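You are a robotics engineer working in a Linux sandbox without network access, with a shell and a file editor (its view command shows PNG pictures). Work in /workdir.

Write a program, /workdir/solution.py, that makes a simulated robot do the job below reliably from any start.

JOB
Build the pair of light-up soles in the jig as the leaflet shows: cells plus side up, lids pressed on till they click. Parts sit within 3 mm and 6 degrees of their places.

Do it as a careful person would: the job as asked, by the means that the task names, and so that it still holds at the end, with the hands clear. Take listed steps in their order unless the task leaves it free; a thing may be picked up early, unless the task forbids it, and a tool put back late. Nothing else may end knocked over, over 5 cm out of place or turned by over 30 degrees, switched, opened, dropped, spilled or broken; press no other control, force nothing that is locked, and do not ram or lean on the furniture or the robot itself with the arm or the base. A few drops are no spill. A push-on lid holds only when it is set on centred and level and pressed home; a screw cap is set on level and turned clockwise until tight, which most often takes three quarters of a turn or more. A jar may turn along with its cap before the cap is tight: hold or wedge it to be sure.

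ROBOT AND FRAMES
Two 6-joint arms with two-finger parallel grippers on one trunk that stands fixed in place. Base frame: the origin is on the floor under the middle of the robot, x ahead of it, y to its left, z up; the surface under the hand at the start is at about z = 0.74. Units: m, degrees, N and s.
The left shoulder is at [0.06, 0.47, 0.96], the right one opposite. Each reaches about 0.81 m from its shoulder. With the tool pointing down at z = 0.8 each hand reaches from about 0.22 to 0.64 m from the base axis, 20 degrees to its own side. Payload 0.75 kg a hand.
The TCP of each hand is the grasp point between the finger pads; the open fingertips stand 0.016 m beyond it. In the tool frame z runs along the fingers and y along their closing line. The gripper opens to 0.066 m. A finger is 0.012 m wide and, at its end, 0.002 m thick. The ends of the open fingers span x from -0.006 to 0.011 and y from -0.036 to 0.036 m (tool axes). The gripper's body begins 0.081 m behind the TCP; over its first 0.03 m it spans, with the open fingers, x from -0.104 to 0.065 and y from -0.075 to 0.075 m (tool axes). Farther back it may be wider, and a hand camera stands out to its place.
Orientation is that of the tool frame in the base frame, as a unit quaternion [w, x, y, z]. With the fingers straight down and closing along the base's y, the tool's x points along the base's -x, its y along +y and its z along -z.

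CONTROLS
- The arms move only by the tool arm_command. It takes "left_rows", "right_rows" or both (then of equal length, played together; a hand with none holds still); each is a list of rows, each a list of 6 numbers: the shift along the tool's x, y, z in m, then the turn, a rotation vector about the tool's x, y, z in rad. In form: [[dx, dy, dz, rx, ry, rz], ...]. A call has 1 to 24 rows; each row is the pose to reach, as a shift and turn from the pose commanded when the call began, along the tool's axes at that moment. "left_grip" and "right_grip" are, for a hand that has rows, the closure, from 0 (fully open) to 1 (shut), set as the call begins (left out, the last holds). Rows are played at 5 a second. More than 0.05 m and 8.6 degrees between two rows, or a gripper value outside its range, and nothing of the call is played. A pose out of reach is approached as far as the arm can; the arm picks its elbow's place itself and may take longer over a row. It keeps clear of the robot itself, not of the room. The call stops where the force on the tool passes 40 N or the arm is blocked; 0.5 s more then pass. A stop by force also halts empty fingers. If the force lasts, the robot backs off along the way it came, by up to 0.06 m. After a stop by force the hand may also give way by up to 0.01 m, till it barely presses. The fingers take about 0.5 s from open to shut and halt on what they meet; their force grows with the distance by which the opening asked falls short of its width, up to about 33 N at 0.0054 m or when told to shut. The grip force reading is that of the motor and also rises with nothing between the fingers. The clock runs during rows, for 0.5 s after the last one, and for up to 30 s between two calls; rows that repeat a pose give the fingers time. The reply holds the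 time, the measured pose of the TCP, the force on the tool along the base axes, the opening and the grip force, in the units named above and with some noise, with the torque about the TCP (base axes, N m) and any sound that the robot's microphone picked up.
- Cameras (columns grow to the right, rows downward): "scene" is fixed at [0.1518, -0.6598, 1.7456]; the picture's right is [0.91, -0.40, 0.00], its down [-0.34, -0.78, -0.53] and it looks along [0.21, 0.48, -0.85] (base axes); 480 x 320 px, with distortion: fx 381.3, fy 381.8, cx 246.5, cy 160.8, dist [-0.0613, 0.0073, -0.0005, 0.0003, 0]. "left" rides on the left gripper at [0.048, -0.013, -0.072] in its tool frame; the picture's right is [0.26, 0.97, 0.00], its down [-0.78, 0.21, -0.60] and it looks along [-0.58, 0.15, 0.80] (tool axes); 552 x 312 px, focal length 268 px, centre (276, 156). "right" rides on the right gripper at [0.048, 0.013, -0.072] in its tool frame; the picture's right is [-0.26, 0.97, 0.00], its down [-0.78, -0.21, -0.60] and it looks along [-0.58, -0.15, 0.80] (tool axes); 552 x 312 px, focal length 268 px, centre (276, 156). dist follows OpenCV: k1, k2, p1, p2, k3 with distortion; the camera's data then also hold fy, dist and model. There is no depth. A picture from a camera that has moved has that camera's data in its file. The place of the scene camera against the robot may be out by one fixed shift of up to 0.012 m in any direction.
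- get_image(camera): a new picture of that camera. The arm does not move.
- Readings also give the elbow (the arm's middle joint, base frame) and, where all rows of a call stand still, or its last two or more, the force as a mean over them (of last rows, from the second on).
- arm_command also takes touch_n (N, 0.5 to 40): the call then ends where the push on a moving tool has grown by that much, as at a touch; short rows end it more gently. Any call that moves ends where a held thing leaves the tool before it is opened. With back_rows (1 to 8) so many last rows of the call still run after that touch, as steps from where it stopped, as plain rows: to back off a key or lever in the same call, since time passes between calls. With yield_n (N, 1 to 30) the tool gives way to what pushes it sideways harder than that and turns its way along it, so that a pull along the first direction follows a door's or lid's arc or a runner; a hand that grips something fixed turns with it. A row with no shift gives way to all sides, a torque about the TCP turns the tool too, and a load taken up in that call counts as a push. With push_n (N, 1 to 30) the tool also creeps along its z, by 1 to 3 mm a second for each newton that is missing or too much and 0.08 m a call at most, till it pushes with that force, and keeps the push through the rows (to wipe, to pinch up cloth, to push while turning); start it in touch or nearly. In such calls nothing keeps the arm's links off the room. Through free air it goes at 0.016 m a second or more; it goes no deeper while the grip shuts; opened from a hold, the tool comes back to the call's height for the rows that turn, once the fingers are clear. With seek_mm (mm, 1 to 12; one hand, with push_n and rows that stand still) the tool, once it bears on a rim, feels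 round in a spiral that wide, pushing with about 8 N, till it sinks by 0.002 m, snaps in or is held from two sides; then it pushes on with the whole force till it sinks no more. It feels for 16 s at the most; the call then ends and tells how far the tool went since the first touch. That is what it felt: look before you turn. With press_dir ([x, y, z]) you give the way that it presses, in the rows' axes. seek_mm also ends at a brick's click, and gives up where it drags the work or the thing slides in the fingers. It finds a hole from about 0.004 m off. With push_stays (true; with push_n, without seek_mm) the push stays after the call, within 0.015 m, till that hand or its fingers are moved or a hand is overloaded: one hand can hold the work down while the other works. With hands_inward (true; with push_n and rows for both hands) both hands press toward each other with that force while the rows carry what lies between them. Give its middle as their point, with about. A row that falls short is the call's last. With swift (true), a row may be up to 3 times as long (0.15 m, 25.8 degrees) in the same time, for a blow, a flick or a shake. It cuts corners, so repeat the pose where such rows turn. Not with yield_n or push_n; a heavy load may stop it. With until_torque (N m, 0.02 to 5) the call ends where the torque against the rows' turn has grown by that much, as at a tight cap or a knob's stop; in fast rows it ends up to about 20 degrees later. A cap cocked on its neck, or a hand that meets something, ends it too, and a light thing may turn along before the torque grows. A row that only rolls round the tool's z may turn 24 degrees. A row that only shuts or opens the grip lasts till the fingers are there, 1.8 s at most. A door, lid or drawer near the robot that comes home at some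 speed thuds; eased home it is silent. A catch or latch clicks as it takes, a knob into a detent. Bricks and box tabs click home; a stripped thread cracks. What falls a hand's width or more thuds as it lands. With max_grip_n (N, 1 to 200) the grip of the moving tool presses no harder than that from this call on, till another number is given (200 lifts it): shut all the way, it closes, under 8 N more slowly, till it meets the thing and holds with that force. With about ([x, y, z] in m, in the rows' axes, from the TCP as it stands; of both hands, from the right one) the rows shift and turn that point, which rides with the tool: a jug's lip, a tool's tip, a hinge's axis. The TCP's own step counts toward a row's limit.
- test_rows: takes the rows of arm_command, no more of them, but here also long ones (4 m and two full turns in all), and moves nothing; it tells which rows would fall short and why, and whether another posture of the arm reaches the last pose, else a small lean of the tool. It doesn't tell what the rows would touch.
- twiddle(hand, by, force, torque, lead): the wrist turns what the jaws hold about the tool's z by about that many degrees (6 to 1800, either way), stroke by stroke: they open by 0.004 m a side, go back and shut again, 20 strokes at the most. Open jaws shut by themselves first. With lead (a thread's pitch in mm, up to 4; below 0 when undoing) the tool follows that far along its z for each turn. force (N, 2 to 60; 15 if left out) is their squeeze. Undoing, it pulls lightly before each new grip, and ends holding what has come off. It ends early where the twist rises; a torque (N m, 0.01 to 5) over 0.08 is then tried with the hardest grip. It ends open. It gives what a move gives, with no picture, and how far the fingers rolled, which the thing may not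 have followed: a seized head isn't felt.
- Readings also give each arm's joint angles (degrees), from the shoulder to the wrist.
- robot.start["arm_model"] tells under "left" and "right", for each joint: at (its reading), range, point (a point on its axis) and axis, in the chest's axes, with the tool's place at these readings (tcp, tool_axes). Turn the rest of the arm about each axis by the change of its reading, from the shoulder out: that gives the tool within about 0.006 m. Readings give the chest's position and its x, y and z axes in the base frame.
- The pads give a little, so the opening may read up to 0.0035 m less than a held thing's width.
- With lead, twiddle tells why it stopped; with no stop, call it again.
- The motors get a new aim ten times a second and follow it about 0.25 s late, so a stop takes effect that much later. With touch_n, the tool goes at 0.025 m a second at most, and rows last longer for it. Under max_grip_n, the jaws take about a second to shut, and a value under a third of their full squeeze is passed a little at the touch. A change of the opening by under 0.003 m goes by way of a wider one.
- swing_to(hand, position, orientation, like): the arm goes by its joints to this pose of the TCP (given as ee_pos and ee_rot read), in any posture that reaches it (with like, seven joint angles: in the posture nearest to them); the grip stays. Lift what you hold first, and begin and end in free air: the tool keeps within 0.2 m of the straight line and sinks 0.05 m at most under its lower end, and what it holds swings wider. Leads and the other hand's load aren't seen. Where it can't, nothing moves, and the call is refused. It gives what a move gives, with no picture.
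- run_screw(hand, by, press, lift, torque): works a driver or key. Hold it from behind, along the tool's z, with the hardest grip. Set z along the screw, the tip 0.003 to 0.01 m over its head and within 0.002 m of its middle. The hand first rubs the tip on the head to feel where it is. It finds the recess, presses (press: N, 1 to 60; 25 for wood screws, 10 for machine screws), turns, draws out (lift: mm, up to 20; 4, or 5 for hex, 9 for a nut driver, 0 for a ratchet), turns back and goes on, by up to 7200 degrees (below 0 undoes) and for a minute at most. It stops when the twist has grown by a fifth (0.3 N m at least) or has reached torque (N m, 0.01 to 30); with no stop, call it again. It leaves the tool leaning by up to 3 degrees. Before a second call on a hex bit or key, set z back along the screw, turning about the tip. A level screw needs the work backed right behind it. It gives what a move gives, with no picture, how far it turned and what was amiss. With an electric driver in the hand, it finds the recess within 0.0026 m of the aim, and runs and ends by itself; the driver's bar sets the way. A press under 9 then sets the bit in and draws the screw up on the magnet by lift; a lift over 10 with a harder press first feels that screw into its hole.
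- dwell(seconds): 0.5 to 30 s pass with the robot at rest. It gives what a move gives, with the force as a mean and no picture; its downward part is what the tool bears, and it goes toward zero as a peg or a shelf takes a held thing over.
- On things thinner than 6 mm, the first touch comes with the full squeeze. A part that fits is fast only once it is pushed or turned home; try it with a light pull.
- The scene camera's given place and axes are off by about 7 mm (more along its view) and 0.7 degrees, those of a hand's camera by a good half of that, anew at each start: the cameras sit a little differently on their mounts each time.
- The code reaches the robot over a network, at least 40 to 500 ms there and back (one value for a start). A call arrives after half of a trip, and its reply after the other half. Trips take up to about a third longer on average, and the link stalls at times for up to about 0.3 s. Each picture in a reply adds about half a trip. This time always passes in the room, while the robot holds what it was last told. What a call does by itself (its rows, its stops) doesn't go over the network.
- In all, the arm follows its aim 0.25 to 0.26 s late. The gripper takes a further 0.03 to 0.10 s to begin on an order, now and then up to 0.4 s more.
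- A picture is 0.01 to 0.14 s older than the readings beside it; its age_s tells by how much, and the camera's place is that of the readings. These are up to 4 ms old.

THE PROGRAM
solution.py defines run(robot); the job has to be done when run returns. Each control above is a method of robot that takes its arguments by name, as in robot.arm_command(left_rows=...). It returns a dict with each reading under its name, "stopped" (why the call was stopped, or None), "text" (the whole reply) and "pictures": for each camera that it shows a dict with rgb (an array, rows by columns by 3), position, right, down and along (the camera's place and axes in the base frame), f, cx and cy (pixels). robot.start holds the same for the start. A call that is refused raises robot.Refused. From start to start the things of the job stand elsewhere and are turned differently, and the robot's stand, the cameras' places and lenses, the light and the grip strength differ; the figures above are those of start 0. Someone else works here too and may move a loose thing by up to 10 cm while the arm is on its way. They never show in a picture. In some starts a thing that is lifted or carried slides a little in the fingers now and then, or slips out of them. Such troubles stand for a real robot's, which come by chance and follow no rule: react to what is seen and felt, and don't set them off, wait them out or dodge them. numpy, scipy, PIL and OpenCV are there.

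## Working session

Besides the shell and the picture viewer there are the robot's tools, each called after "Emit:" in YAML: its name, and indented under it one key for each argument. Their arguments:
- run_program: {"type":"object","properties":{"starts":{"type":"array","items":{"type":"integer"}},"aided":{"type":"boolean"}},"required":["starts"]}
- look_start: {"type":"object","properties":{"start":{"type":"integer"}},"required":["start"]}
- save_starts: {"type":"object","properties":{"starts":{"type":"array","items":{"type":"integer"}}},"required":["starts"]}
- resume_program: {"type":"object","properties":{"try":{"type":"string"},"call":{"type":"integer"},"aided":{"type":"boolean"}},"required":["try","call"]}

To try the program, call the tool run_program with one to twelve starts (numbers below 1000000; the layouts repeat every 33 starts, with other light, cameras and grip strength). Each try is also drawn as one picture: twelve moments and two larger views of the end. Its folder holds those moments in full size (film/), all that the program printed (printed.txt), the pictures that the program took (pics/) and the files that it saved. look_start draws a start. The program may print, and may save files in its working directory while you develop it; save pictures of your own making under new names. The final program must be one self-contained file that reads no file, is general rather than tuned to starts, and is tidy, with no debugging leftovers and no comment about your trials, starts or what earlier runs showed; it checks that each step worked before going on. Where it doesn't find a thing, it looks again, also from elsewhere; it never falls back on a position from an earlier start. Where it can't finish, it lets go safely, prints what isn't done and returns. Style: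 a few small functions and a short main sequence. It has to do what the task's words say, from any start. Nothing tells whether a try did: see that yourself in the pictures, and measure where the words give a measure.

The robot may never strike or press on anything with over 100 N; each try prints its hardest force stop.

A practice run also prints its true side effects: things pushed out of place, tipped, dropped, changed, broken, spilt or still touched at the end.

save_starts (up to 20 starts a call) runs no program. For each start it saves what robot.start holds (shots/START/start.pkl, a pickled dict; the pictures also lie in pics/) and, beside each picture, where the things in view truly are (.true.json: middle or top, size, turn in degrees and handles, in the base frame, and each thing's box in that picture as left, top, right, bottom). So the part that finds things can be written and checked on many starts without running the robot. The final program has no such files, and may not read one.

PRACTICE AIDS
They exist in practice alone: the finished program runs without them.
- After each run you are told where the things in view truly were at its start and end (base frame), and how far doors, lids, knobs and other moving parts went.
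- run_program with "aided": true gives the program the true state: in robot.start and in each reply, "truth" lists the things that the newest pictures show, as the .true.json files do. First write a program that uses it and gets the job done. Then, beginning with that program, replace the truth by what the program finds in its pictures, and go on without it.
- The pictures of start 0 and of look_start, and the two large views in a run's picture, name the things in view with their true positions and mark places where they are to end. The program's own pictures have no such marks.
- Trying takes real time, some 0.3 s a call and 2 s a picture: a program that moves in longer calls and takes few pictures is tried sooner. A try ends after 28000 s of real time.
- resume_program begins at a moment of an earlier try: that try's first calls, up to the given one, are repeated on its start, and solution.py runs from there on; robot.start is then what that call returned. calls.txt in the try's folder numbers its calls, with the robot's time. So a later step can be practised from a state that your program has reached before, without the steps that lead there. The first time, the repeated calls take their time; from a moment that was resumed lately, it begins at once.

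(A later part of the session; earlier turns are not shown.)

View /workdir/v/hands0.png

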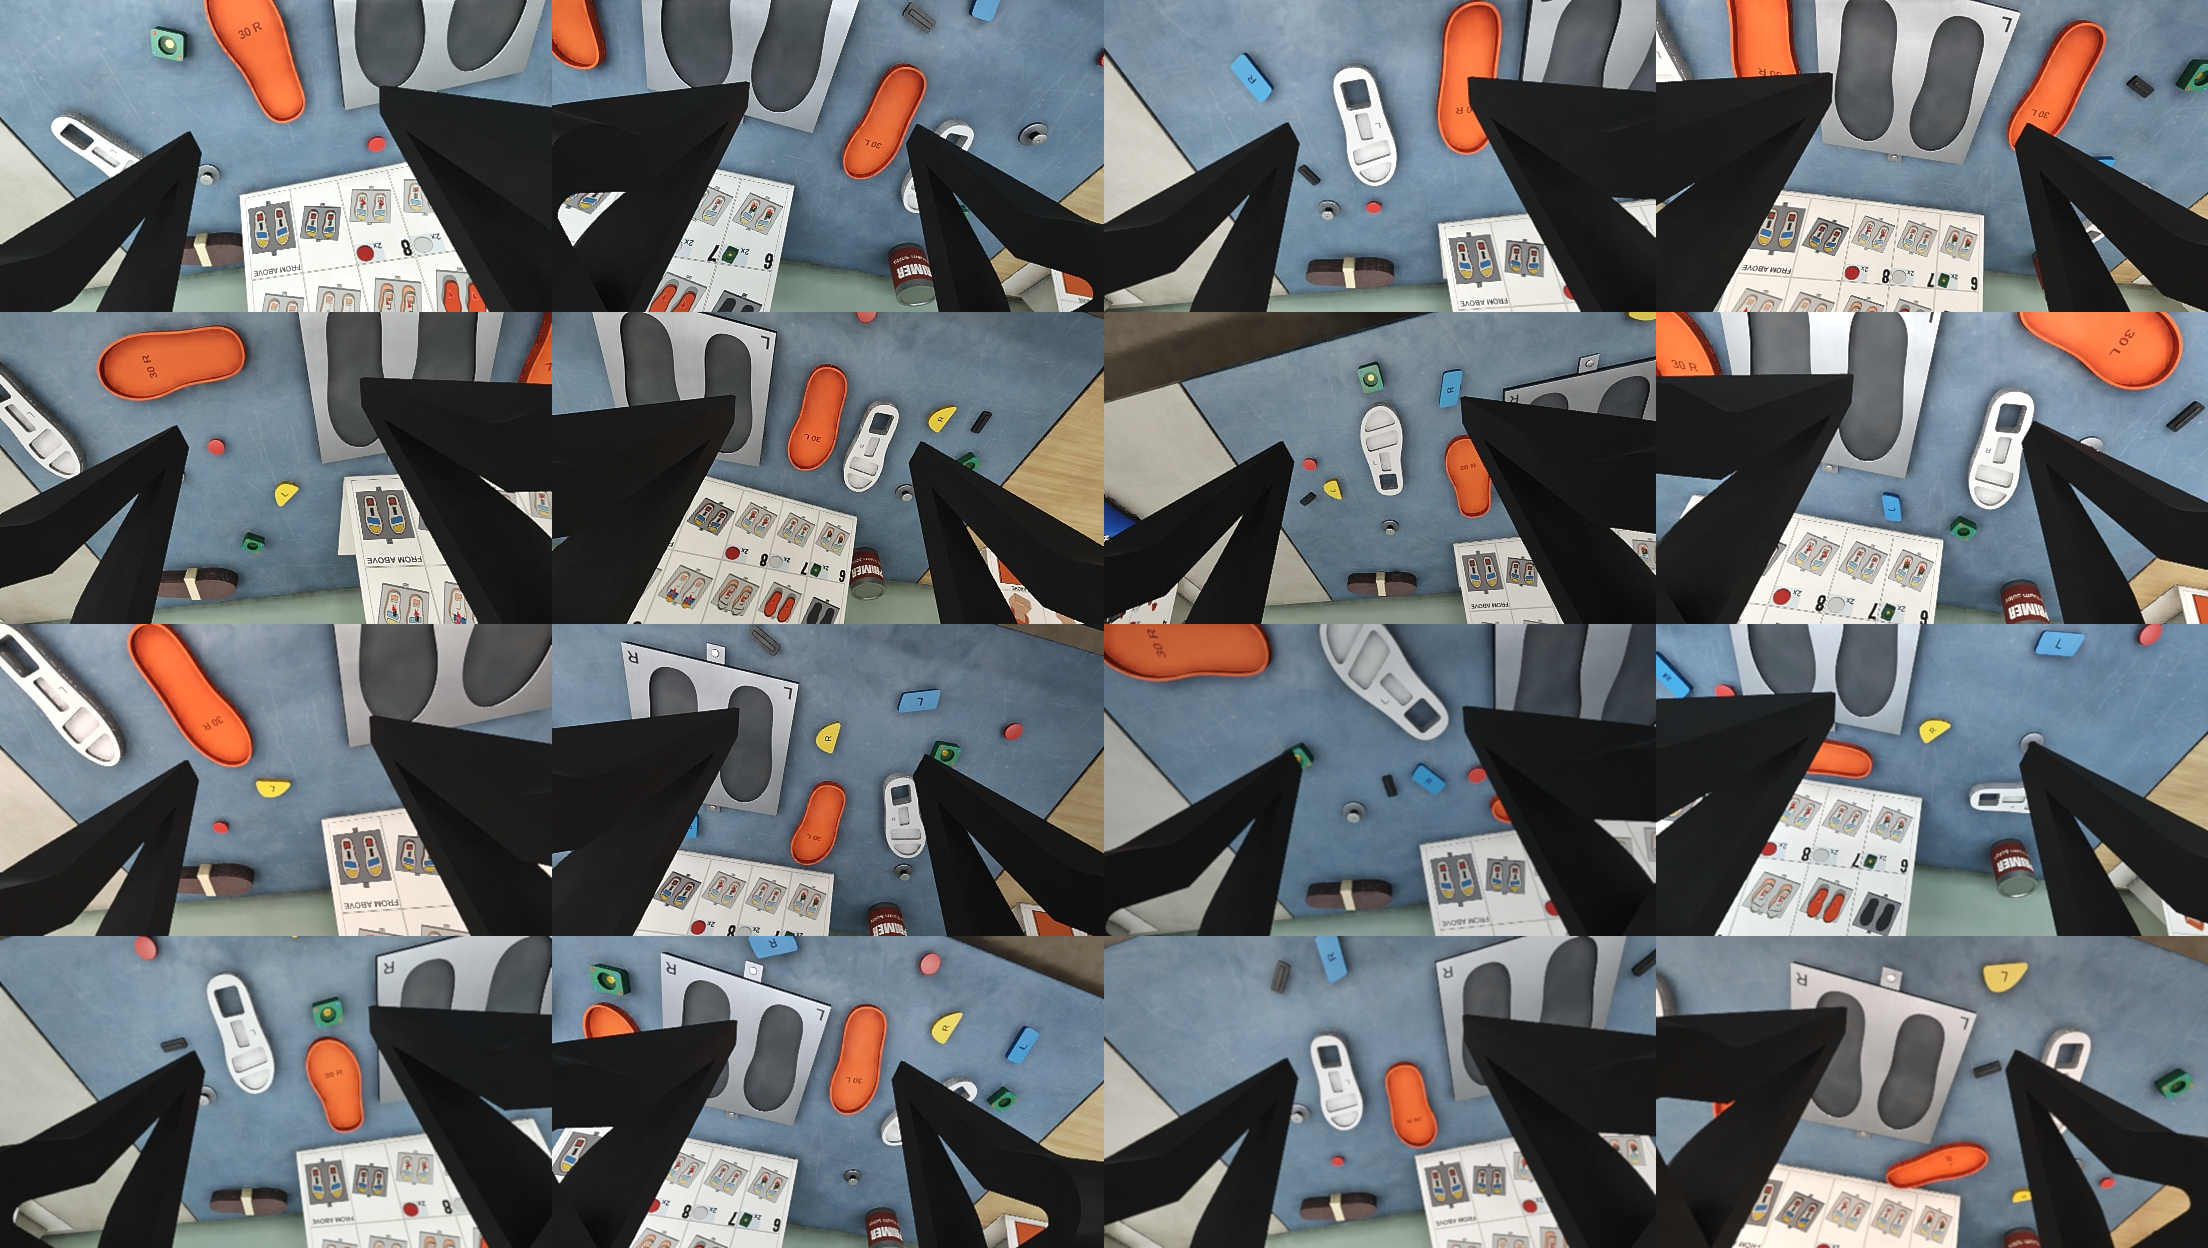

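View /workdir/v/s0.png

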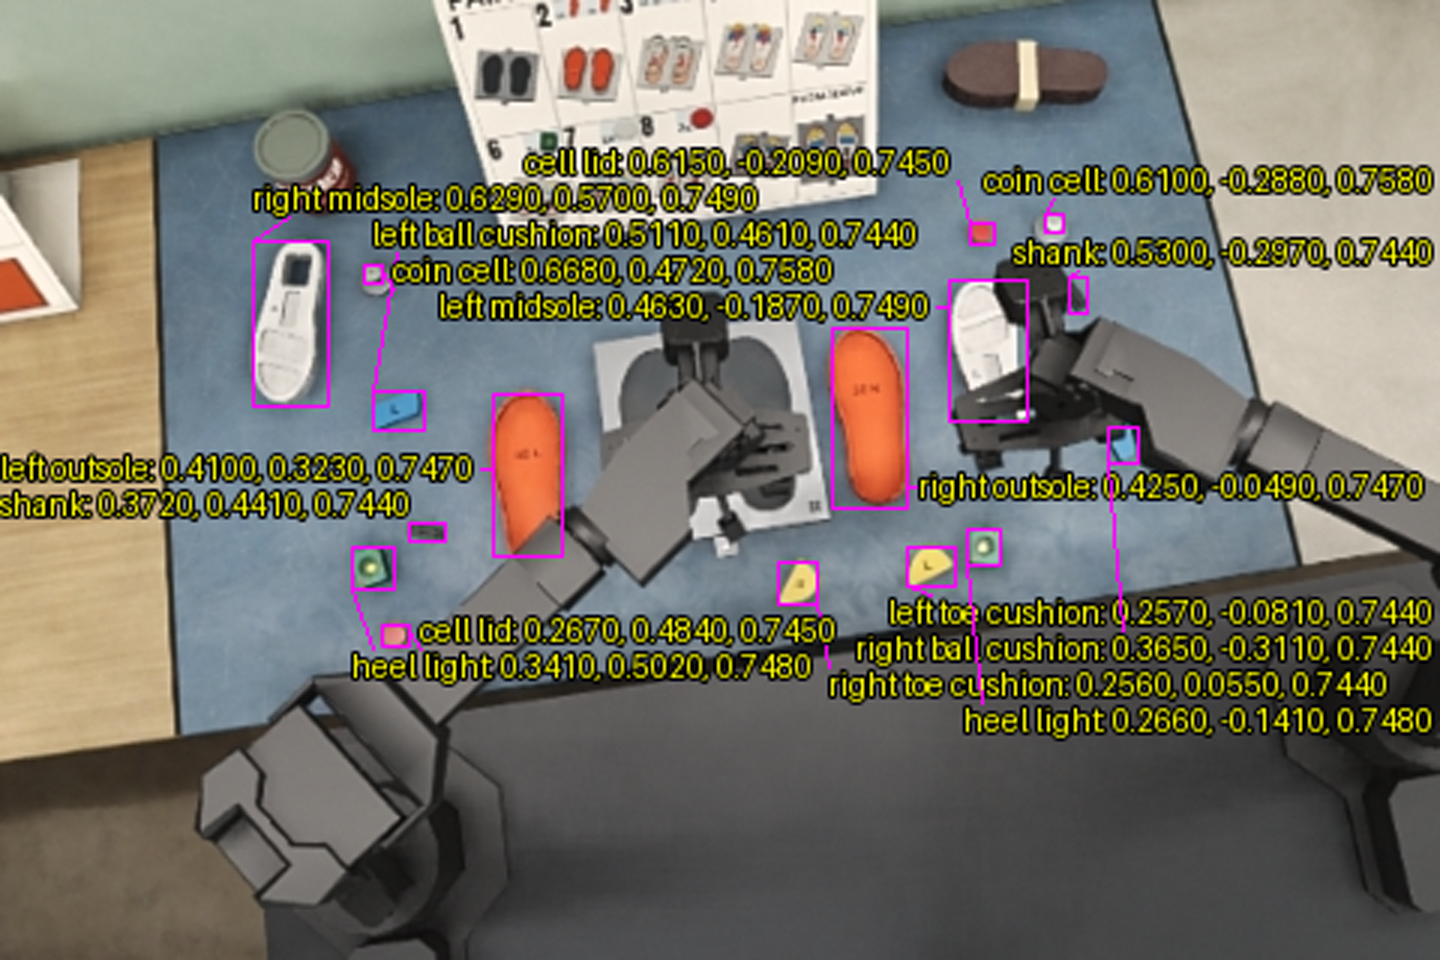

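```bash
cd /workdir && cat > solution.py <<'EOF'
import numpy as np, os, sys, time
from scipy.spatial.transform import Rotation as Rot
def quat(q): return Rot.from_quat([q[1],q[2],q[3],q[0]]).as_matrix()
def wxyz(R):
    q=Rot.from_matrix(R).as_quat(); return [float(q[3]),float(q[0]),float(q[1]),float(q[2])]
DOWN=np.diag([-1.,1,-1])
def ori(yaw,lean): return Rot.from_euler('z',yaw,degrees=True).as_matrix()@Rot.from_euler('y',-lean,degrees=True).as_matrix()@DOWN
class Arm:
    def __init__(s,robot,h):
        s.r=robot;s.h=h;s.p=np.array(robot.start[h+'_ee_pos']);s.R=quat(robot.start[h+'_ee_rot'])
    def go(s,p,R,grip=None,hold=2,**k):
        p=np.array(p,float)
        d=s.R.T@(p-s.p); rv=Rot.from_matrix(s.R.T@R).as_rotvec()
        n=int(max(1,np.ceil(np.linalg.norm(d)/0.03),np.ceil(np.linalg.norm(rv)/0.13)))
        rows=[list(np.r_[d,rv]*min(1,(i+1)/n)) for i in range(n+hold)]
        a={s.h+'_rows':rows}
        if grip is not None:a[s.h+'_grip']=grip
        o=s.r.arm_command(**a,**k); s.p=p;s.R=R
        print(s.h,'cmd',p.round(4),'err',(np.array(o[s.h+'_ee_pos'])-p).round(4),np.degrees(Rot.from_matrix(quat(o[s.h+'_ee_rot'])@R.T).as_rotvec()).round(2),o['stopped'],list(o.get('pictures',{})),o['time'],o[s.h+'_wrist_force'])
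        return o
def run(robot):
    print(os.getcwd(),os.listdir('.'),sys.version,os.path.exists('/workdir/shots'),os.cpu_count())
    print([a for a in dir(robot) if not a.startswith('__')])
    print(robot.start.get('truth'))
    L=Arm(robot,'left');R=Arm(robot,'right')
    o=L.go([0.40,0.3,1.0],ori(0,0),grip=1)
    print(o['text'],o.keys())
    o=robot.get_image(camera='left');print(o['text'],o.keys())
    print(robot.test_rows(left_rows=[[-0.3,-0.3,0.2,0,0,0]]))
    for y in (0.17,0.08,0.0):
        for z in (0.93,0.99):
            L.go([0.56,y,z],ori(-15,60));robot.get_image(camera='left')
    L.go([0.4,0.35,1.0],ori(0,0))
    R.go([0.4,-0.2,1.0],ori(0,0),grip=1)
    for y in (-0.17,-0.08,0.0):
        for z in (0.93,0.99):
            R.go([0.56,y,z],ori(15,60));robot.get_image(camera='right')
    R.go([0.4,-0.35,1.0],ori(0,0))
    robot.get_image(camera='scene')
EOF
```

```text
(no output)
```

Emit:
run_program:
  starts: [0]
  aided: true

```text
start 0: the program ran to its end; ended at 42 s after 31 calls; force stops 0; side effects: none; picture: runs/004_start0/film.png
truly, at the start (base frame, m): left outsole middle [0.465, 0.182, 0.747], turned -90.0 degrees; left midsole middle [0.501, -0.494, 0.749], turned -65.0 degrees; left ball cushion middle [0.269, 0.222, 0.744], turned -178.0 degrees; left toe cushion middle [0.273, -0.359, 0.744], turned 76.0 degrees; shank middle [0.317, 0.162, 0.744], turned 167.0 degrees; heel light middle [0.594, 0.402, 0.748], turned -67.0 degrees; coin cell middle [0.404, 0.41, 0.758], turned -89.0 degrees; right outsole middle [0.402, -0.23, 0.747], turned 101.0 degrees; right midsole middle [0.511, 0.298, 0.749], turned -84.0 degrees; right ball cushion middle [0.253, -0.224, 0.744], turned 128.0 degrees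; right toe cushion middle [0.195, 0.112, 0.744], turned -46.0 degrees; shank middle [0.196, -0.287, 0.744], turned 109.0 degrees; heel light middle [0.363, -0.333, 0.748], turned -26.0 degrees; coin cell middle [0.568, -0.368, 0.758], turned -127.0 degrees; cell lid middle [0.279, 0.414, 0.745], turned -20.0 degrees; cell lid middle [0.571, -0.095, 0.745], turned -63.0 degrees
truly, at the end (base frame, m): left outsole middle [0.465, 0.182, 0.747], turned -90.0 degrees; left midsole middle [0.501, -0.494, 0.749], turned -65.0 degrees; left ball cushion middle [0.269, 0.222, 0.744], turned -178.0 degrees; left toe cushion middle [0.273, -0.359, 0.744], turned 76.0 degrees; shank middle [0.317, 0.162, 0.744], turned 167.0 degrees; heel light middle [0.594, 0.402, 0.748], turned -67.0 degrees; right outsole middle [0.402, -0.23, 0.747], turned 101.0 degrees; right midsole middle [0.511, 0.298, 0.749], turned -84.0 degrees; right ball cushion middle [0.253, -0.224, 0.744], turned 128.0 degrees; right toe cushion middle [0.195, 0.112, 0.744], turned -46.0 degrees; shank middle [0.196, -0.287, 0.744], turned 109.0 degrees; heel light middle [0.363, -0.333, 0.748], turned -26.0 degrees; coin cell middle [0.568, -0.368, 0.758], turned -127.0 degrees; cell lid middle [0.279, 0.414, 0.745], turned -20.0 degrees; cell lid middle [0.571, -0.095, 0.745], turned -63.0 degrees; cell rest middle [0.404, 0.41, 0.748], turned -89.0 degrees
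_top_z': [0.74, 0.749]}, {'name': 'right toe cushion', 'centre': [0.195, 0.112, 0.744], 'size': [0.049, 0.035, 0.009], 'yaw': -46.0, 'tilt': 0, 'foot_top_z': [0.74, 0.749]}, {'name': 'shank', 'centre': [0.196, -0.287, 0.744], 'size': [0.016, 0.04, 0.009], 'yaw': 109.0, 'tilt': 0, 'foot_top_z': [0.74, 0.749]}, {'name': 'heel light', 'centre': [0.363, -0.333, 0.748], 'size': [0.031, 0.037, 0.017], 'yaw': -26.0, 'tilt': 0, 'foot_top_z': [0.74, 0.757]}, {'name': 'coin cell', 'centre': [0.568, -0.368, 0.758], 'size': [0.02, 0.02, 0.003], 'yaw': -127.0, 'tilt': 0, 'foot_top_z': [0.756, 0.759]}, {'name': 'cell lid', 'centre': [0.279, 0.414, 0.745], 'size': [0.026, 0.026, 0.01], 'yaw': -20.0, 'tilt': 0, 'foot_top_z': [0.74, 0.749]}, {'name': 'cell lid', 'centre': [0.571, -0.095, 0.745], 'size': [0.026, 0.026, 0.01], 'yaw': -63.0, 'tilt': 0, 'foot_top_z': [0.74, 0.749]}], 'pictures': {}}
left cmd [0.56 0.17 0.93] err [-0.0029  0.0033  0.0007] [-0.53  0.58  0.19] None [] 6.7 [-7.5, 6.8, 4.2]
left cmd [0.56 0.17 0.99] err [-0.002   0.0025 -0.0138] [0.37 1.55 0.24] None [] 8.8 [0.9, 1.8, -6.0]
left cmd [0.56 0.08 0.93] err [-0.0033  0.0004  0.0013] [-0.15  0.21 -0.1 ] None [] 11.3 [-9.8, 9.7, 3.4]
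left cmd [0.56 0.08 0.99] err [-0.0026 -0.0004 -0.0174] [0.89 1.43 0.  ] None [] 13.3 [0.5, 0.9, -6.4]
left cmd [0.56 0.   0.93] err [-0.0023  0.0003  0.001 ] [-0.1   0.27  0.07] None [] 15.7 [-9.5, 14.9, 1.4]
left cmd [0.56 0.   0.99] err [-0.0013 -0.001  -0.0215] [ 1.29  1.37 -0.02] None [] 17.8 [0.8, -0.7, -6.9]
left cmd [0.4  0.35 1.  ] err [-0.0002  0.0014 -0.0025] [-0.46  0.46  0.11] None [] 22.0 [8.3, -1.5, 0.3]
right cmd [ 0.4 -0.2  1. ] err [-0.0014 -0.0004  0.0003] [-0.11  0.   -0.11] None [] 23.6 [-9.1, -6.6, -2.6]
right cmd [ 0.56 -0.17  0.93] err [0.0016 0.0016 0.0066] [ 0.45 -0.36 -0.3 ] None [] 26.6 [0.2, 1.3, 4.8]
right cmd [ 0.56 -0.17  0.99] err [-0.001   0.0006 -0.0145] [-0.82  1.33 -0.11] None [] 28.7 [2.1, 0.9, -6.7]
right cmd [ 0.56 -0.08  0.93] err [-0.0013 -0.0004  0.0018] [-0.01  0.19  0.14] None [] 31.2 [-8.3, -7.9, 2.2]
right cmd [ 0.56 -0.08  0.99] err [-0.0012 -0.001  -0.0164] [-1.22  1.28 -0.08] None [] 33.2 [2.9, 1.2, -7.2]
right cmd [0.56 0.   0.93] err [-0.0003  0.0001  0.0021] [-0.15  0.07  0.18] None [] 35.6 [-9.4, -13.0, 1.2]
right cmd [0.56 0.   0.99] err [ 0.0002  0.0004 -0.0218] [-1.53  1.24  0.  ] None [] 37.7 [2.5, 3.1, -7.2]
right cmd [ 0.4  -0.35  1.  ] err [ 0.0004 -0.0003 -0.0043] [ 0.23  0.23 -0.34] None [] 41.9 [10.1, 4.1, 0.3]
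```

```bash
cd /workdir && ls -R runs/004_start0 | head -80; cut -c1-700 runs/004_start0/printed.txt | head -90; cat runs/004_start0/calls.txt | cut -c1-200 | head
```

```text
runs/004_start0:
calls.txt
film
film.png
pics
printed.txt
solution.py

runs/004_start0/film:
00_0s.png
01_7s.png
02_7s.png
03_13s.png
04_22s.png
05_29s.png
06_29s.png
07_36s.png
08_42s.png
09_42s.png
10_42s.png
11_42s.png

runs/004_start0/pics:
000_left.json
000_left.png
000_right.json
000_right.png
000_scene.json
000_scene.png
002_left.json
002_left.png
006_left.json
006_left.png
008_left.json
008_left.png
010_left.json
010_left.png
013_left.json
013_left.png
015_left.json
015_left.png
017_left.json
017_left.png
022_right.json
022_right.png
025_right.json
025_right.png
027_right.json
027_right.png
029_right.json
029_right.png
032_right.json
032_right.png
034_right.json
034_right.png
037_scene.json
037_scene.png
/workdir/runs/004_start0 ['.link', 'solution.py', 'printed.txt', 'pics'] 3.13.15 (main, Aug  5 2026, 12:25:43) [GCC 15.3.0] True 2
['Refused', '_answer', '_n', 'start']
[{'name': 'left outsole', 'centre': [0.465, 0.182, 0.747], 'size': [0.078, 0.194, 0.014], 'yaw': -90.0, 'tilt': 0, 'foot_top_z': [0.74, 0.754]}, {'name': 'left midsole', 'centre': [0.501, -0.494, 0.749], 'size': [0.071, 0.187, 0.018], 'yaw': -65.0, 'tilt': 0, 'foot_top_z': [0.74, 0.758]}, {'name': 'left ball cushion', 'centre': [0.269, 0.222, 0.744], 'size': [0.053, 0.036, 0.009], 'yaw': -178.0, 'tilt': 0, 'foot_top_z': [0.74, 0.749]}, {'name': 'left toe cushion', 'centre': [0.273, -0.359, 0.744], 'size': [0.049, 0.035, 0.009], 'yaw': 76.0, 'tilt': 0, 'foot_top_z': [0.74, 0.749]}, {'name': 'shank', 'centre': [0.317, 0.162, 0.744], 'size': [0.016, 0.04, 0.009], 'yaw': 167.0, 'tilt': 0, 'foot_
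left cmd [0.4 0.3 1. ] err [-0.0003 -0.0011 -0.0025] [-0.23  0.69  0.23] None [] 2.9 [11.5, -6.5, 3.1]
time: 2.9
left_ee_pos: [0.3997, 0.2989, 0.9975]
left_ee_rot: [-0.006, -0.002, 1.0, -0.002]
left_wrist_force: [11.5, -6.5, 3.1]
left_mean force: [12.33, -6.13, 3.06]
left_wrist_torque: [0.21, 0.19, -0.04]
left_gripper_width: 0.0
left_grasp_force: 24.7
left_joint angles: [26.5, 5.4, 0.0, 95.4, 0.5, 79.8, 26.6]
left_elbow: [0.1405, 0.4319, 1.2522]
right_ee_pos: [0.3678, -0.1973, 1.0208]
right_ee_rot: [-0.005, -0.002, 1.0, -0.004]
right_wrist_force: [1.4, 0.4, 0.5]
right_mean force: [1.25, 1.05, 1.23]
right_wrist_torque: [-0.02, 0.06, 0.01]
right_gripper_width: 0.0658
right_grasp_force: 0.1
right_joint angles: [41.5, 10.8, 0.0, 83.6, 0.0, 86.4, 41.3]
right_elbow: [0.1459, -0.3955, 1.2445]
left joints allow a turn about the tool's z of: [200.0, -140.0]
chest position: [-0.0001, 0.0001, 0.96]
chest axes: [[1.0, 0.0, 0.0], [0.0, 1.0, 0.0], [0.0, 0.0, 1.0]] dict_keys(['stopped', 'text', 'time', 'left_ee_pos', 'left_ee_rot', 'left_wrist_force', 'left_mean force', 'left_wrist_torque', 'left_gripper_width', 'left_grasp_force', 'left_joint angles', 'left_elbow', 'right_ee_pos', 'right_ee_rot', 'right_wrist_force', 'right_mean force', 'right_wrist_torque', 'right_gripper_width', 'right_grasp_force', 'right_joint angles', 'right_elbow', "left joints allow a turn about the tool's z of", 'chest position', 'chest axes', 'truth', 'pictures'])
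taken dict_keys(['stopped', 'text', 'taken', 'truth', 'pictures'])
{'stopped': None, 'text': 'left hand would fall short: row 1 (row 1: the arm is stretched; short by 0.227 m and 0.0 degrees; no clear posture reaches the last pose from here)', 'left hand would fall short': 'row 1 (row 1: the arm is stretched; short by 0.227 m and 0.0 degrees; no clear posture reaches the last pose from here)', 'truth': [{'name': 'left outsole', 'centre': [0.465, 0.182, 0.747], 'size': [0.078, 0.194, 0.014], 'yaw': -90.0, 'tilt': 0, 'foot_top_z': [0.74, 0.754]}, {'name': 'left midsole', 'centre': [0.501, -0.494, 0.749], 'size': [0.071, 0.187, 0.018], 'yaw': -65.0, 'tilt': 0, 'foot_top_z': [0.74, 0.758]}, {'name': 'left ball cushion', 'centre': [0.269, 0.222, 0.744], 'size': 
left cmd [0.56 0.17 0.93] err [-0.0029  0.0033  0.0007] [-0.53  0.58  0.19] None [] 6.7 [-7.5, 6.8, 4.2]
left cmd [0.56 0.17 0.99] err [-0.002   0.0025 -0.0138] [0.37 1.55 0.24] None [] 8.8 [0.9, 1.8, -6.0]
left cmd [0.56 0.08 0.93] err [-0.0033  0.0004  0.0013] [-0.15  0.21 -0.1 ] None [] 11.3 [-9.8, 9.7, 3.4]
left cmd [0.56 0.08 0.99] err [-0.0026 -0.0004 -0.0174] [0.89 1.43 0.  ] None [] 13.3 [0.5, 0.9, -6.4]
left cmd [0.56 0.   0.93] err [-0.0023  0.0003  0.001 ] [-0.1   0.27  0.07] None [] 15.7 [-9.5, 14.9, 1.4]
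left cmd [0.56 0.   0.99] err [-0.0013 -0.001  -0.0215] [ 1.29  1.37 -0.02] None [] 17.8 [0.8, -0.7, -6.9]
left cmd [0.4  0.35 1.  ] err [-0.0002  0.0014 -0.0025] [-0.46  0.46  0.11] None [] 22.0 [8.3, -1.5, 0.3]
right cmd [ 0.4 -0.2  1. ] err [-0.0014 -0.0004  0.0003] [-0.11  0.   -0.11] None [] 23.6 [-9.1, -6.6, -2.6]
right cmd [ 0.56 -0.17  0.93] err [0.0016 0.0016 0.0066] [ 0.45 -0.36 -0.3 ] None [] 26.6 [0.2, 1.3, 4.8]
right cmd [ 0.56 -0.17  0.99] err [-0.001   0.0006 -0.0145] [-0.82  1.33 -0.11] None [] 28.7 [2.1, 0.9, -6.7]
right cmd [ 0.56 -0.08  0.93] err [-0.0013 -0.0004  0.0018] [-0.01  0.19  0.14] None [] 31.2 [-8.3, -7.9, 2.2]
right cmd [ 0.56 -0.08  0.99] err [-0.0012 -0.001  -0.0164] [-1.22  1.28 -0.08] None [] 33.2 [2.9, 1.2, -7.2]
right cmd [0.56 0.   0.93] err [-0.0003  0.0001  0.0021] [-0.15  0.07  0.18] None [] 35.6 [-9.4, -13.0, 1.2]
right cmd [0.56 0.   0.99] err [ 0.0002  0.0004 -0.0218] [-1.53  1.24  0.  ] None [] 37.7 [2.5, 3.1, -7.2]
right cmd [ 0.4  -0.35  1.  ] err [ 0.0004 -0.0003 -0.0043] [ 0.23  0.23 -0.34] None [] 41.9 [10.1, 4.1, 0.3]
1 2.9 s arm_command
2 3.3 s get_image
3 3.7 s test_rows
4 6.7 s arm_command
5 7.0 s get_image
6 8.8 s arm_command
7 9.1 s get_image
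8 11.3 s arm_command
9 11.6 s get_image
10 13.3 s arm_command
```

View /workdir/runs/004_start0/film.png

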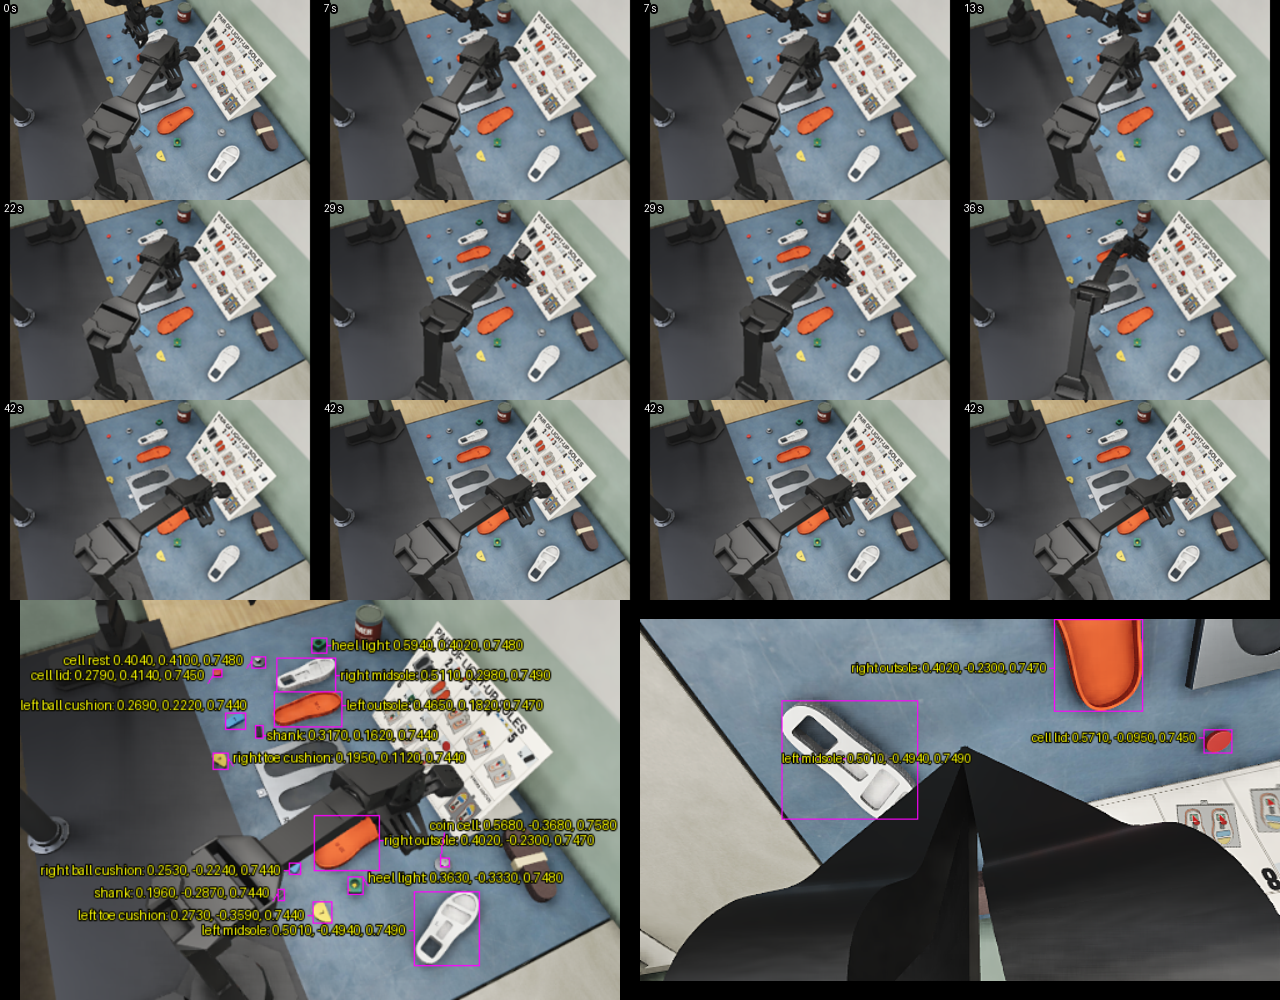

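```bash
cd /workdir && python3 -c "
import cv2,numpy as np,glob
f=sorted(glob.glob('runs/004_start0/pics/0*t.png'))[3:]
ims=[cv2.imread(x)[::-1,::-1] for x in f]
m=np.vstack([np.hstack(ims[3*r:3*r+3]) for r in range(4)])
cv2.imwrite('v/a.png',m)
"
```

```text
(no output)
```

View /workdir/v/a.png

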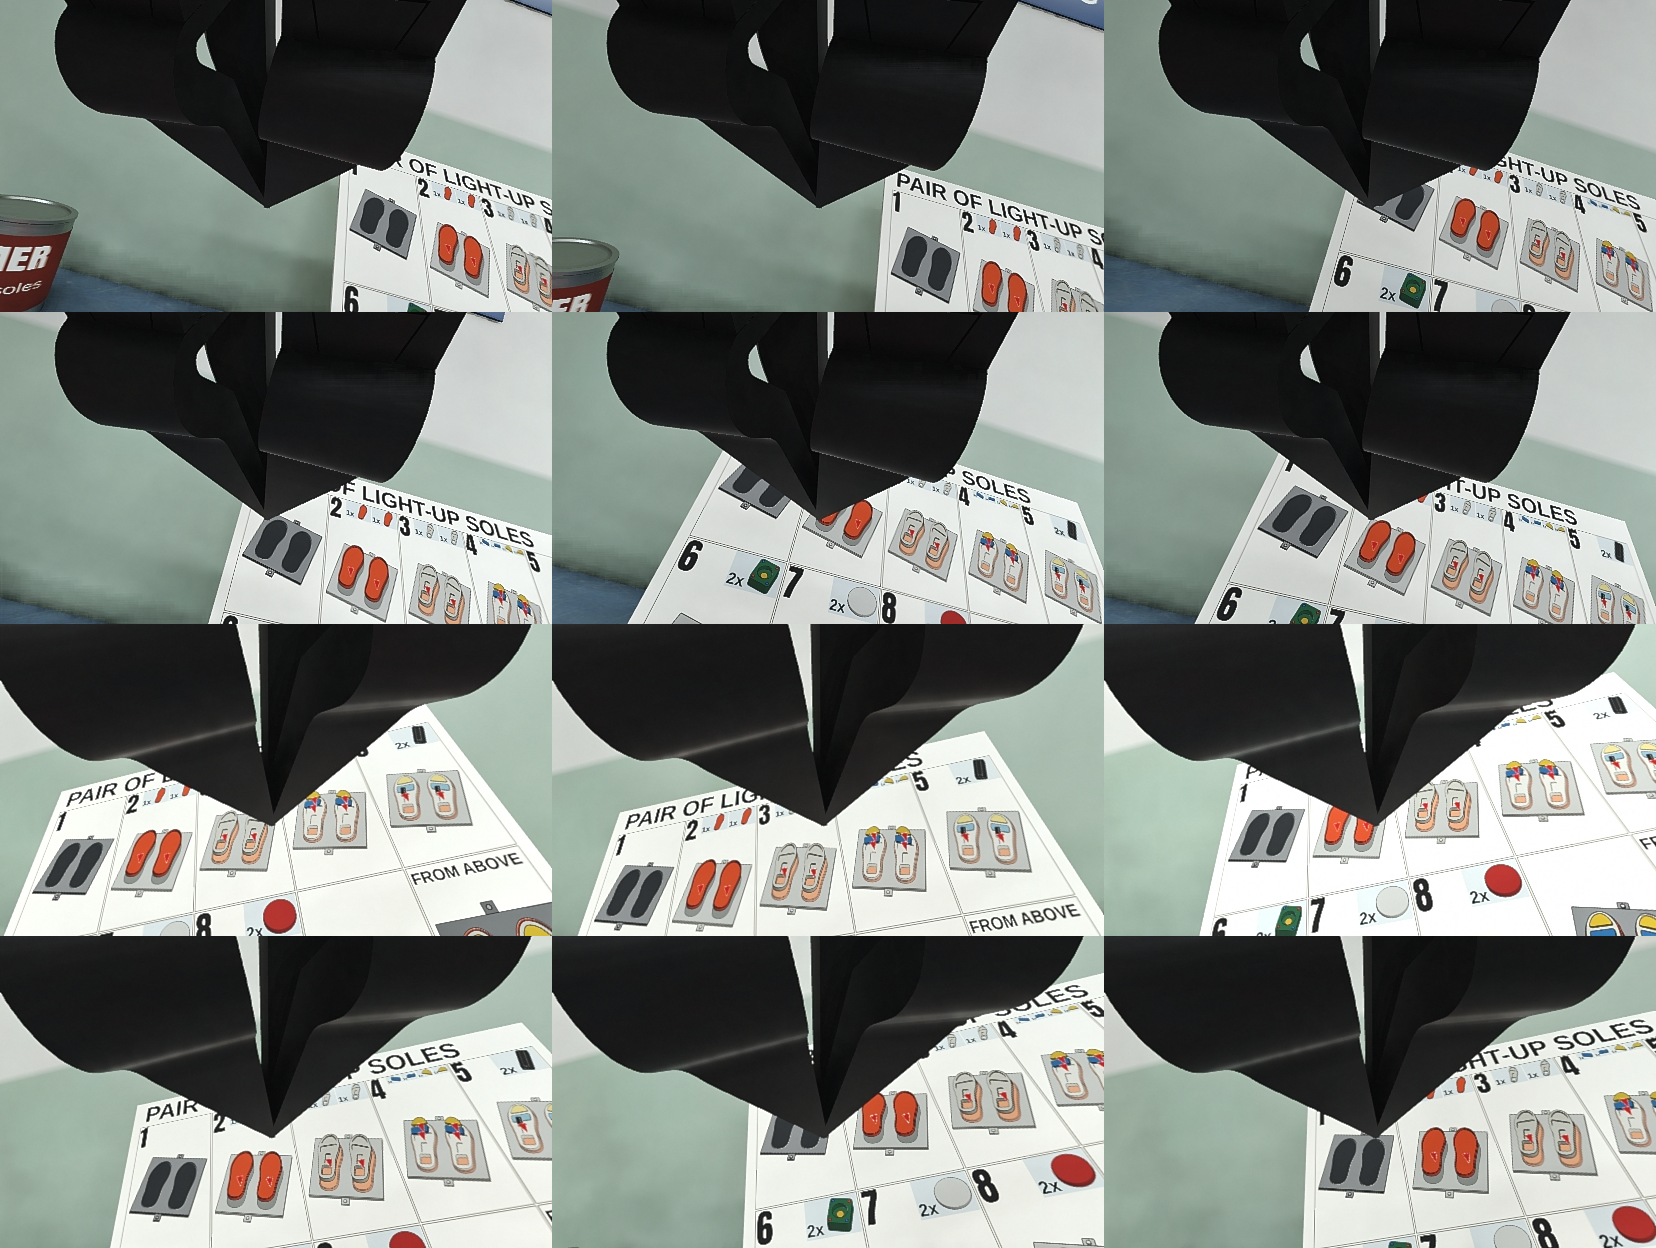

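```bash
cd /workdir && mkdir -p dev && cat > dev/lib0.py <<'EOF'
import numpy as np, os, sys, time
from scipy.spatial.transform import Rotation as Rot
def quat(q): return Rot.from_quat([q[1],q[2],q[3],q[0]]).as_matrix()
def wxyz(R):
    q=Rot.from_matrix(R).as_quat(); return [float(q[3]),float(q[0]),float(q[1]),float(q[2])]
DOWN=np.diag([-1.,1,-1])
def ori(yaw,lean): return Rot.from_euler('z',yaw,degrees=True).as_matrix()@Rot.from_euler('y',-lean,degrees=True).as_matrix()@DOWN
class Arm:
    def __init__(s,robot,h):
        s.r=robot;s.h=h;s.p=np.array(robot.start[h+'_ee_pos']);s.R=quat(robot.start[h+'_ee_rot'])
    def go(s,p,R,grip=None,hold=2,**k):
        p=np.array(p,float)
        d=s.R.T@(p-s.p); rv=Rot.from_matrix(s.R.T@R).as_rotvec()
        n=int(max(1,np.ceil(np.linalg.norm(d)/0.04),np.ceil(np.linalg.norm(rv)/0.145)))
        rows=[list(np.r_[d,rv]*min(1,(i+1)/n)) for i in range(min(24,n+hold))]
        a={s.h+'_rows':rows}
        if grip is not None:a[s.h+'_grip']=grip
        o=s.r.arm_command(**a,**k); s.p=p;s.R=R
        print(s.h,'cmd',p.round(4),'err',(np.array(o[s.h+'_ee_pos'])-p).round(4),np.degrees(Rot.from_matrix(quat(o[s.h+'_ee_rot'])@R.T).as_rotvec()).round(2),o['stopped'],o['time'],o[s.h+'_wrist_force'],o[s.h+'_joint angles'])
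        s.o=o
        return o
    def campose(s,pos,yaw,lean):
        R=ori(yaw,lean); c=np.array([0.048,-0.013 if s.h=='left' else 0.013,-0.072])
        return np.array(pos)-R@c,R
    def aim(s,target,dist,yaw,lean,off=(0,0)):
        R=ori(yaw,lean); sg=1 if s.h=='left' else -1
        c=np.array([0.048,-0.013*sg,-0.072]); a=np.array([-0.58,0.15*sg,0.8]);dn=np.array([-0.78,0.21*sg,-0.6])
        v=a+dn*off[1]; v/=np.linalg.norm(v)
        return np.array(target)-R@(c+dist*v),R
EOF
cat > solution.py <<'EOF'
import sys; sys.path.insert(0,'/workdir/dev')
from lib0 import *
def run(robot):
    L=Arm(robot,'left');R=Arm(robot,'right')
    T=robot.start['truth']
    L.go([0.35,0.35,1.0],ori(0,0))
    for y in (-0.2,-0.12,-0.04,0.04):
        R.go(*R.aim([0.66,y,0.80],0.15,10,25));robot.get_image(camera='right')
    R.go([0.4,-0.2,0.95],ori(0,0))
    for t in T:
        if t['centre'][1]<0:
            big=t['size'][1]>0.1
            R.go(*R.aim(t['centre'],0.24 if big else 0.135,0,-10 if big else -5,(0,-0.15)));robot.get_image(camera='right')
    R.go([0.35,-0.35,1.0],ori(0,0))
    for t in T:
        if t['centre'][1]>0:
            big=t['size'][1]>0.1
            L.go(*L.aim(t['centre'],0.24 if big else 0.135,0,-10 if big else -5,(0,-0.15)));robot.get_image(camera='left')
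    for x in (0.35,0.42,0.5):
        L.go(*L.aim([x,0,0.75],0.24,-20,0,(0,-0.15)));robot.get_image(camera='left')
EOF
```

```text
(no output)
```

Emit:
run_program:
  starts: [0]
  aided: true

```text
start 0: the program ran to its end; ended at 71 s after 49 calls; force stops 0; side effects: none; picture: runs/005_start0/film.png
truly, at the start (base frame, m): left outsole middle [0.465, 0.182, 0.747], turned -90.0 degrees; left midsole middle [0.501, -0.494, 0.749], turned -65.0 degrees; left ball cushion middle [0.269, 0.222, 0.744], turned -178.0 degrees; left toe cushion middle [0.273, -0.359, 0.744], turned 76.0 degrees; shank middle [0.317, 0.162, 0.744], turned 167.0 degrees; heel light middle [0.594, 0.402, 0.748], turned -67.0 degrees; coin cell middle [0.404, 0.41, 0.758], turned -89.0 degrees; right outsole middle [0.402, -0.23, 0.747], turned 101.0 degrees; right midsole middle [0.511, 0.298, 0.749], turned -84.0 degrees; right ball cushion middle [0.253, -0.224, 0.744], turned 128.0 degrees; right toe cushion middle [0.195, 0.112, 0.744], turned -46.0 degrees; shank middle [0.196, -0.287, 0.744], turned 109.0 degrees; heel light middle [0.363, -0.333, 0.748], turned -26.0 degrees; coin cell middle [0.568, -0.368, 0.758], turned -127.0 degrees; cell lid middle [0.279, 0.414, 0.745], turned -20.0 degrees; cell lid middle [0.571, -0.095, 0.745], turned -63.0 degrees
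truly, at the end (base frame, m): left outsole middle [0.465, 0.182, 0.747], turned -90.0 degrees; left midsole middle [0.501, -0.494, 0.749], turned -65.0 degrees; left ball cushion middle [0.269, 0.222, 0.744], turned -178.0 degrees; left toe cushion middle [0.273, -0.359, 0.744], turned 76.0 degrees; shank middle [0.317, 0.162, 0.744], turned 167.0 degrees; right outsole middle [0.402, -0.23, 0.747], turned 101.0 degrees; right midsole middle [0.511, 0.298, 0.749], turned -84.0 degrees; right ball cushion middle [0.253, -0.224, 0.744], turned 128.0 degrees; right toe cushion middle [0.195, 0.112, 0.744], turned -46.0 degrees; heel light middle [0.363, -0.333, 0.748], turned -26.0 degrees; coin cell middle [0.568, -0.368, 0.758], turned -127.0 degrees; cell lid middle [0.279, 0.414, 0.745], turned -20.0 degrees; cell lid middle [0.571, -0.095, 0.745], turned -63.0 degrees; sole leaflet middle [0.717, -0.12, 0.873], turned -89.0 degrees; cell rest middle [0.568, -0.368, 0.748], turned -127.0 degrees; cell rest middle [0.404, 0.41, 0.748], turned -89.0 degrees
7  0.32] None 25.8 [2.2, 0.8, 5.0] [36.2, 7.4, 0.0, 142.0, 5.2, 33.7, 31.4]
right cmd [ 0.1863 -0.2842  0.792 ] err [ 0.0119 -0.0877 -0.0028] [ 0.24 -0.3   0.22] None 27.6 [5.9, 4.4, -5.1] [32.2, -0.5, 0.0, 155.7, 5.6, 28.9, 26.9]
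right cmd [ 0.3533 -0.3302  0.796 ] err [ 0.0081 -0.0879 -0.0006] [ 0.81 -0.53  0.08] None 30.4 [-7.9, -0.7, 1.7] [8.9, 15.7, 0.0, 126.8, 2.2, 41.8, 7.1]
right cmd [ 0.5583 -0.3652  0.806 ] err [ 0.0065 -0.0854 -0.0014] [ 0.81 -0.19  0.08] None 33.2 [-15.6, -0.7, 1.9] [1.8, 44.1, 0.0, 71.6, 1.0, 69.1, 1.3]
right cmd [ 0.5613 -0.0922  0.793 ] err [ 0.0102 -0.0886 -0.0002] [ 0.24 -0.3   0.33] None 36.3 [-18.4, -9.6, 2.0] [28.7, 69.9, 0.0, 23.1, 2.4, 91.2, 28.2]
right cmd [ 0.35 -0.35  1.  ] err [ 0.0099 -0.0879 -0.0054] [ 0.69  0.11 -0.23] None 40.1 [10.1, 1.6, 0.4] [5.7, -9.3, 0.0, 113.0, 0.7, 76.3, 5.7]
left cmd [0.4282 0.1668 0.8951] err [-0.0017  0.0015  0.0004] [-0.25 -0.13 -0.21] None 42.5 [-12.1, 10.6, -1.3] [36.9, 33.2, 0.0, 73.5, 6.2, 81.2, 35.2]
left cmd [0.2593 0.2192 0.792 ] err [ 0.0026 -0.0013 -0.0016] [ 0.1   0.16 -0.23] None 45.4 [7.9, -8.2, -5.6] [48.9, 18.3, 0.0, 123.8, 5.8, 41.6, 44.2]
left cmd [0.3073 0.1592 0.792 ] err [ 0.0011 -0.0002  0.0003] [-0.35 -0.19 -0.1 ] None 47.5 [-8.0, 9.2, 2.3] [49.4, 27.5, 0.0, 106.3, 5.1, 49.3, 45.9]
left cmd [0.5843 0.3992 0.796 ] err [-0.0025 -0.0013 -0.0028] [-0.9   0.27  0.38] None 51.1 [-18.9, 2.7, 2.3] [7.3, 49.8, 0.0, 62.9, 1.7, 72.4, 7.0]
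left cmd [0.3943 0.4072 0.806 ] err [-0.0012 -0.0026 -0.0035] [-0.58  0.62 -0.09] None 53.8 [11.8, -1.8, -5.2] [10.2, 19.5, 0.0, 118.1, 2.2, 47.8, 8.5]
left cmd [0.4742 0.2828 0.8971] err [-0.0029 -0.0012 -0.0012] [-0.79  0.1   0.18] None 56.5 [-14.6, 5.1, -1.9] [22.6, 29.7, 0.0, 79.5, 4.7, 79.9, 21.4]
left cmd [0.1853 0.1092 0.792 ] err [0.0077 0.0047 0.0059] [-0.01  0.04 -0.34] None 59.5 [-1.8, 8.3, 4.2] [67.1, 23.8, 0.0, 111.5, 6.4, 46.9, 62.3]
left cmd [0.2693 0.4112 0.793 ] err [ 0.0043 -0.0019  0.0001] [-0.91  0.5   0.15] None 62.7 [7.7, -2.9, -4.9] [13.9, 6.0, 0.0, 144.2, 3.8, 35.0, 10.8]
left cmd [0.2866 0.007  0.8894] err [0.0034 0.0046 0.0034] [-0.34  0.06 -0.04] None 66.7 [-7.0, 15.0, -1.1] [63.3, 35.4, 0.0, 69.6, 0.1, 74.8, 43.2]
left cmd [0.3566 0.007  0.8894] err [0.0062 0.0042 0.0044] [-0.25 -0.07  0.3 ] None 68.7 [-12.0, 18.6, -2.3] [56.5, 44.2, 0.0, 53.5, 0.1, 82.1, 36.8]
left cmd [0.4366 0.007  0.8894] err [-0.0029  0.005   0.0028] [-0.23  0.04  0.3 ] None 70.6 [-8.6, 9.3, 1.0] [50.7, 63.8, 0.0, 16.0, 0.2, 100.1, 31.0]
```

```bash
cd /workdir && cat runs/005_start0/printed.txt | head -12; cat > dev/mont.py <<'EOF'
import cv2,numpy as np,glob,sys,os
def mont(files,out,cols=3,scale=1,rot=True):
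    ims=[]
    for x in files:
        im=cv2.imread(x)
        if rot and 'scene' not in x: im=im[::-1,::-1].copy()
        if 'scene' in x: im=cv2.resize(im,(552,312))
        if scale!=1: im=cv2.resize(im,None,fx=scale,fy=scale,interpolation=cv2.INTER_CUBIC)
        cv2.putText(im,os.path.basename(x)[:-4],(4,14),0,0.5,(0,255,255),1)
        ims.append(im)
    while len(ims)%cols: ims.append(ims[0]*0)
    cv2.imwrite(out,np.vstack([np.hstack(ims[i:i+cols]) for i in range(0,len(ims),cols)]))
if __name__=='__main__':
    d=sys.argv[1];a,b=int(sys.argv[2]),int(sys.argv[3]);cols=int(sys.argv[4]) if len(sys.argv)>4 else 3
    sc=float(sys.argv[5]) if len(sys.argv)>5 else 1
    f=sorted(glob.glob(d+'/pics/*.png'),key=lambda x:int(os.path.basename(x).split('_')[0]))
    print(len(f))
    mont(f[a:b],sys.argv[6] if len(sys.argv)>6 else '/workdir/v/a.png',cols,sc)
EOF
python3 dev/mont.py runs/005_start0 3 15 3; python3 dev/mont.py runs/005_start0 15 27 3 1 v/b.png
```

```text
left cmd [0.35 0.35 1.  ] err [-0.0003 -0.0015 -0.0004] [-0.34  0.57  0.  ] None 2.7 [8.9, -4.7, 2.0] [22.4, -7.0, 0.0, 109.6, 0.5, 77.8, 22.2]
right cmd [ 0.6035 -0.2003  0.8271] err [-0.0024  0.0032  0.001 ] [ 0.43  0.23 -0.38] None 5.7 [-4.8, -1.8, 3.2] [29.3, 44.4, 0.0, 69.9, -11.5, 42.6, 26.7]
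right cmd [ 0.6035 -0.1203  0.8271] err [-0.0012  0.0016  0.0008] [0.23 0.1  0.04] None 7.9 [-16.9, -11.5, 1.3] [36.1, 54.6, 0.0, 50.2, -13.1, 53.2, 32.0]
right cmd [ 0.6035 -0.0403  0.8271] err [-0.003  -0.023  -0.0006] [-0.01  0.08  0.1 ] None 9.6 [-12.8, -10.9, 1.3] [40.5, 70.0, 0.0, 19.7, -13.2, 68.9, 32.8]
right cmd [0.6035 0.0397 0.8271] err [-0.0009 -0.1045 -0.0009] [ 0.04  0.08 -0.12] None 11.0 [-10.2, -8.9, 1.1] [40.4, 71.1, 0.0, 17.8, -13.2, 69.8, 32.8]
right cmd [ 0.4  -0.2   0.95] err [-0.0008 -0.1017 -0.0061] [0.34 0.   0.  ] None 14.6 [6.2, 4.2, -2.3] [26.2, 7.4, 0.0, 103.3, 0.3, 69.2, 26.1]
right cmd [ 0.4642 -0.4788  0.8971] err [-0.0035 -0.1004 -0.0028] [ 1.24 -0.36 -0.34] None 17.4 [-10.9, 3.6, -0.9] [-14.6, 23.5, 0.0, 90.2, -1.3, 76.0, -14.1]
right cmd [ 0.2633 -0.3562  0.792 ] err [-0.0003 -0.1001 -0.0036] [0.81 0.16 0.08] None 20.4 [5.8, 0.3, -5.2] [2.8, 4.7, 0.0, 148.1, 1.9, 32.3, 1.0]
right cmd [ 0.3652 -0.2148  0.8951] err [-0.0022 -0.1037  0.0003] [ 0.58 -0.6   0.06] None 23.3 [-8.3, -4.6, -0.6] [24.0, 9.8, 0.0, 110.9, 4.8, 67.8, 21.7]
right cmd [ 0.2433 -0.2212  0.792 ] err [ 0.0042 -0.0989  0.0001] [ 0.59 -0.87  0.32] None 25.8 [2.2, 0.8, 5.0] [36.2, 7.4, 0.0, 142.0, 5.2, 33.7, 31.4]
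right cmd [ 0.1863 -0.2842  0.792 ] err [ 0.0119 -0.0877 -0.0028] [ 0.24 -0.3   0.22] None 27.6 [5.9, 4.4, -5.1] [32.2, -0.5, 0.0, 155.7, 5.6, 28.9, 26.9]
right cmd [ 0.3533 -0.3302  0.796 ] err [ 0.0081 -0.0879 -0.0006] [ 0.81 -0.53  0.08] None 30.4 [-7.9, -0.7, 1.7] [8.9, 15.7, 0.0, 126.8, 2.2, 41.8, 7.1]
26
26
```

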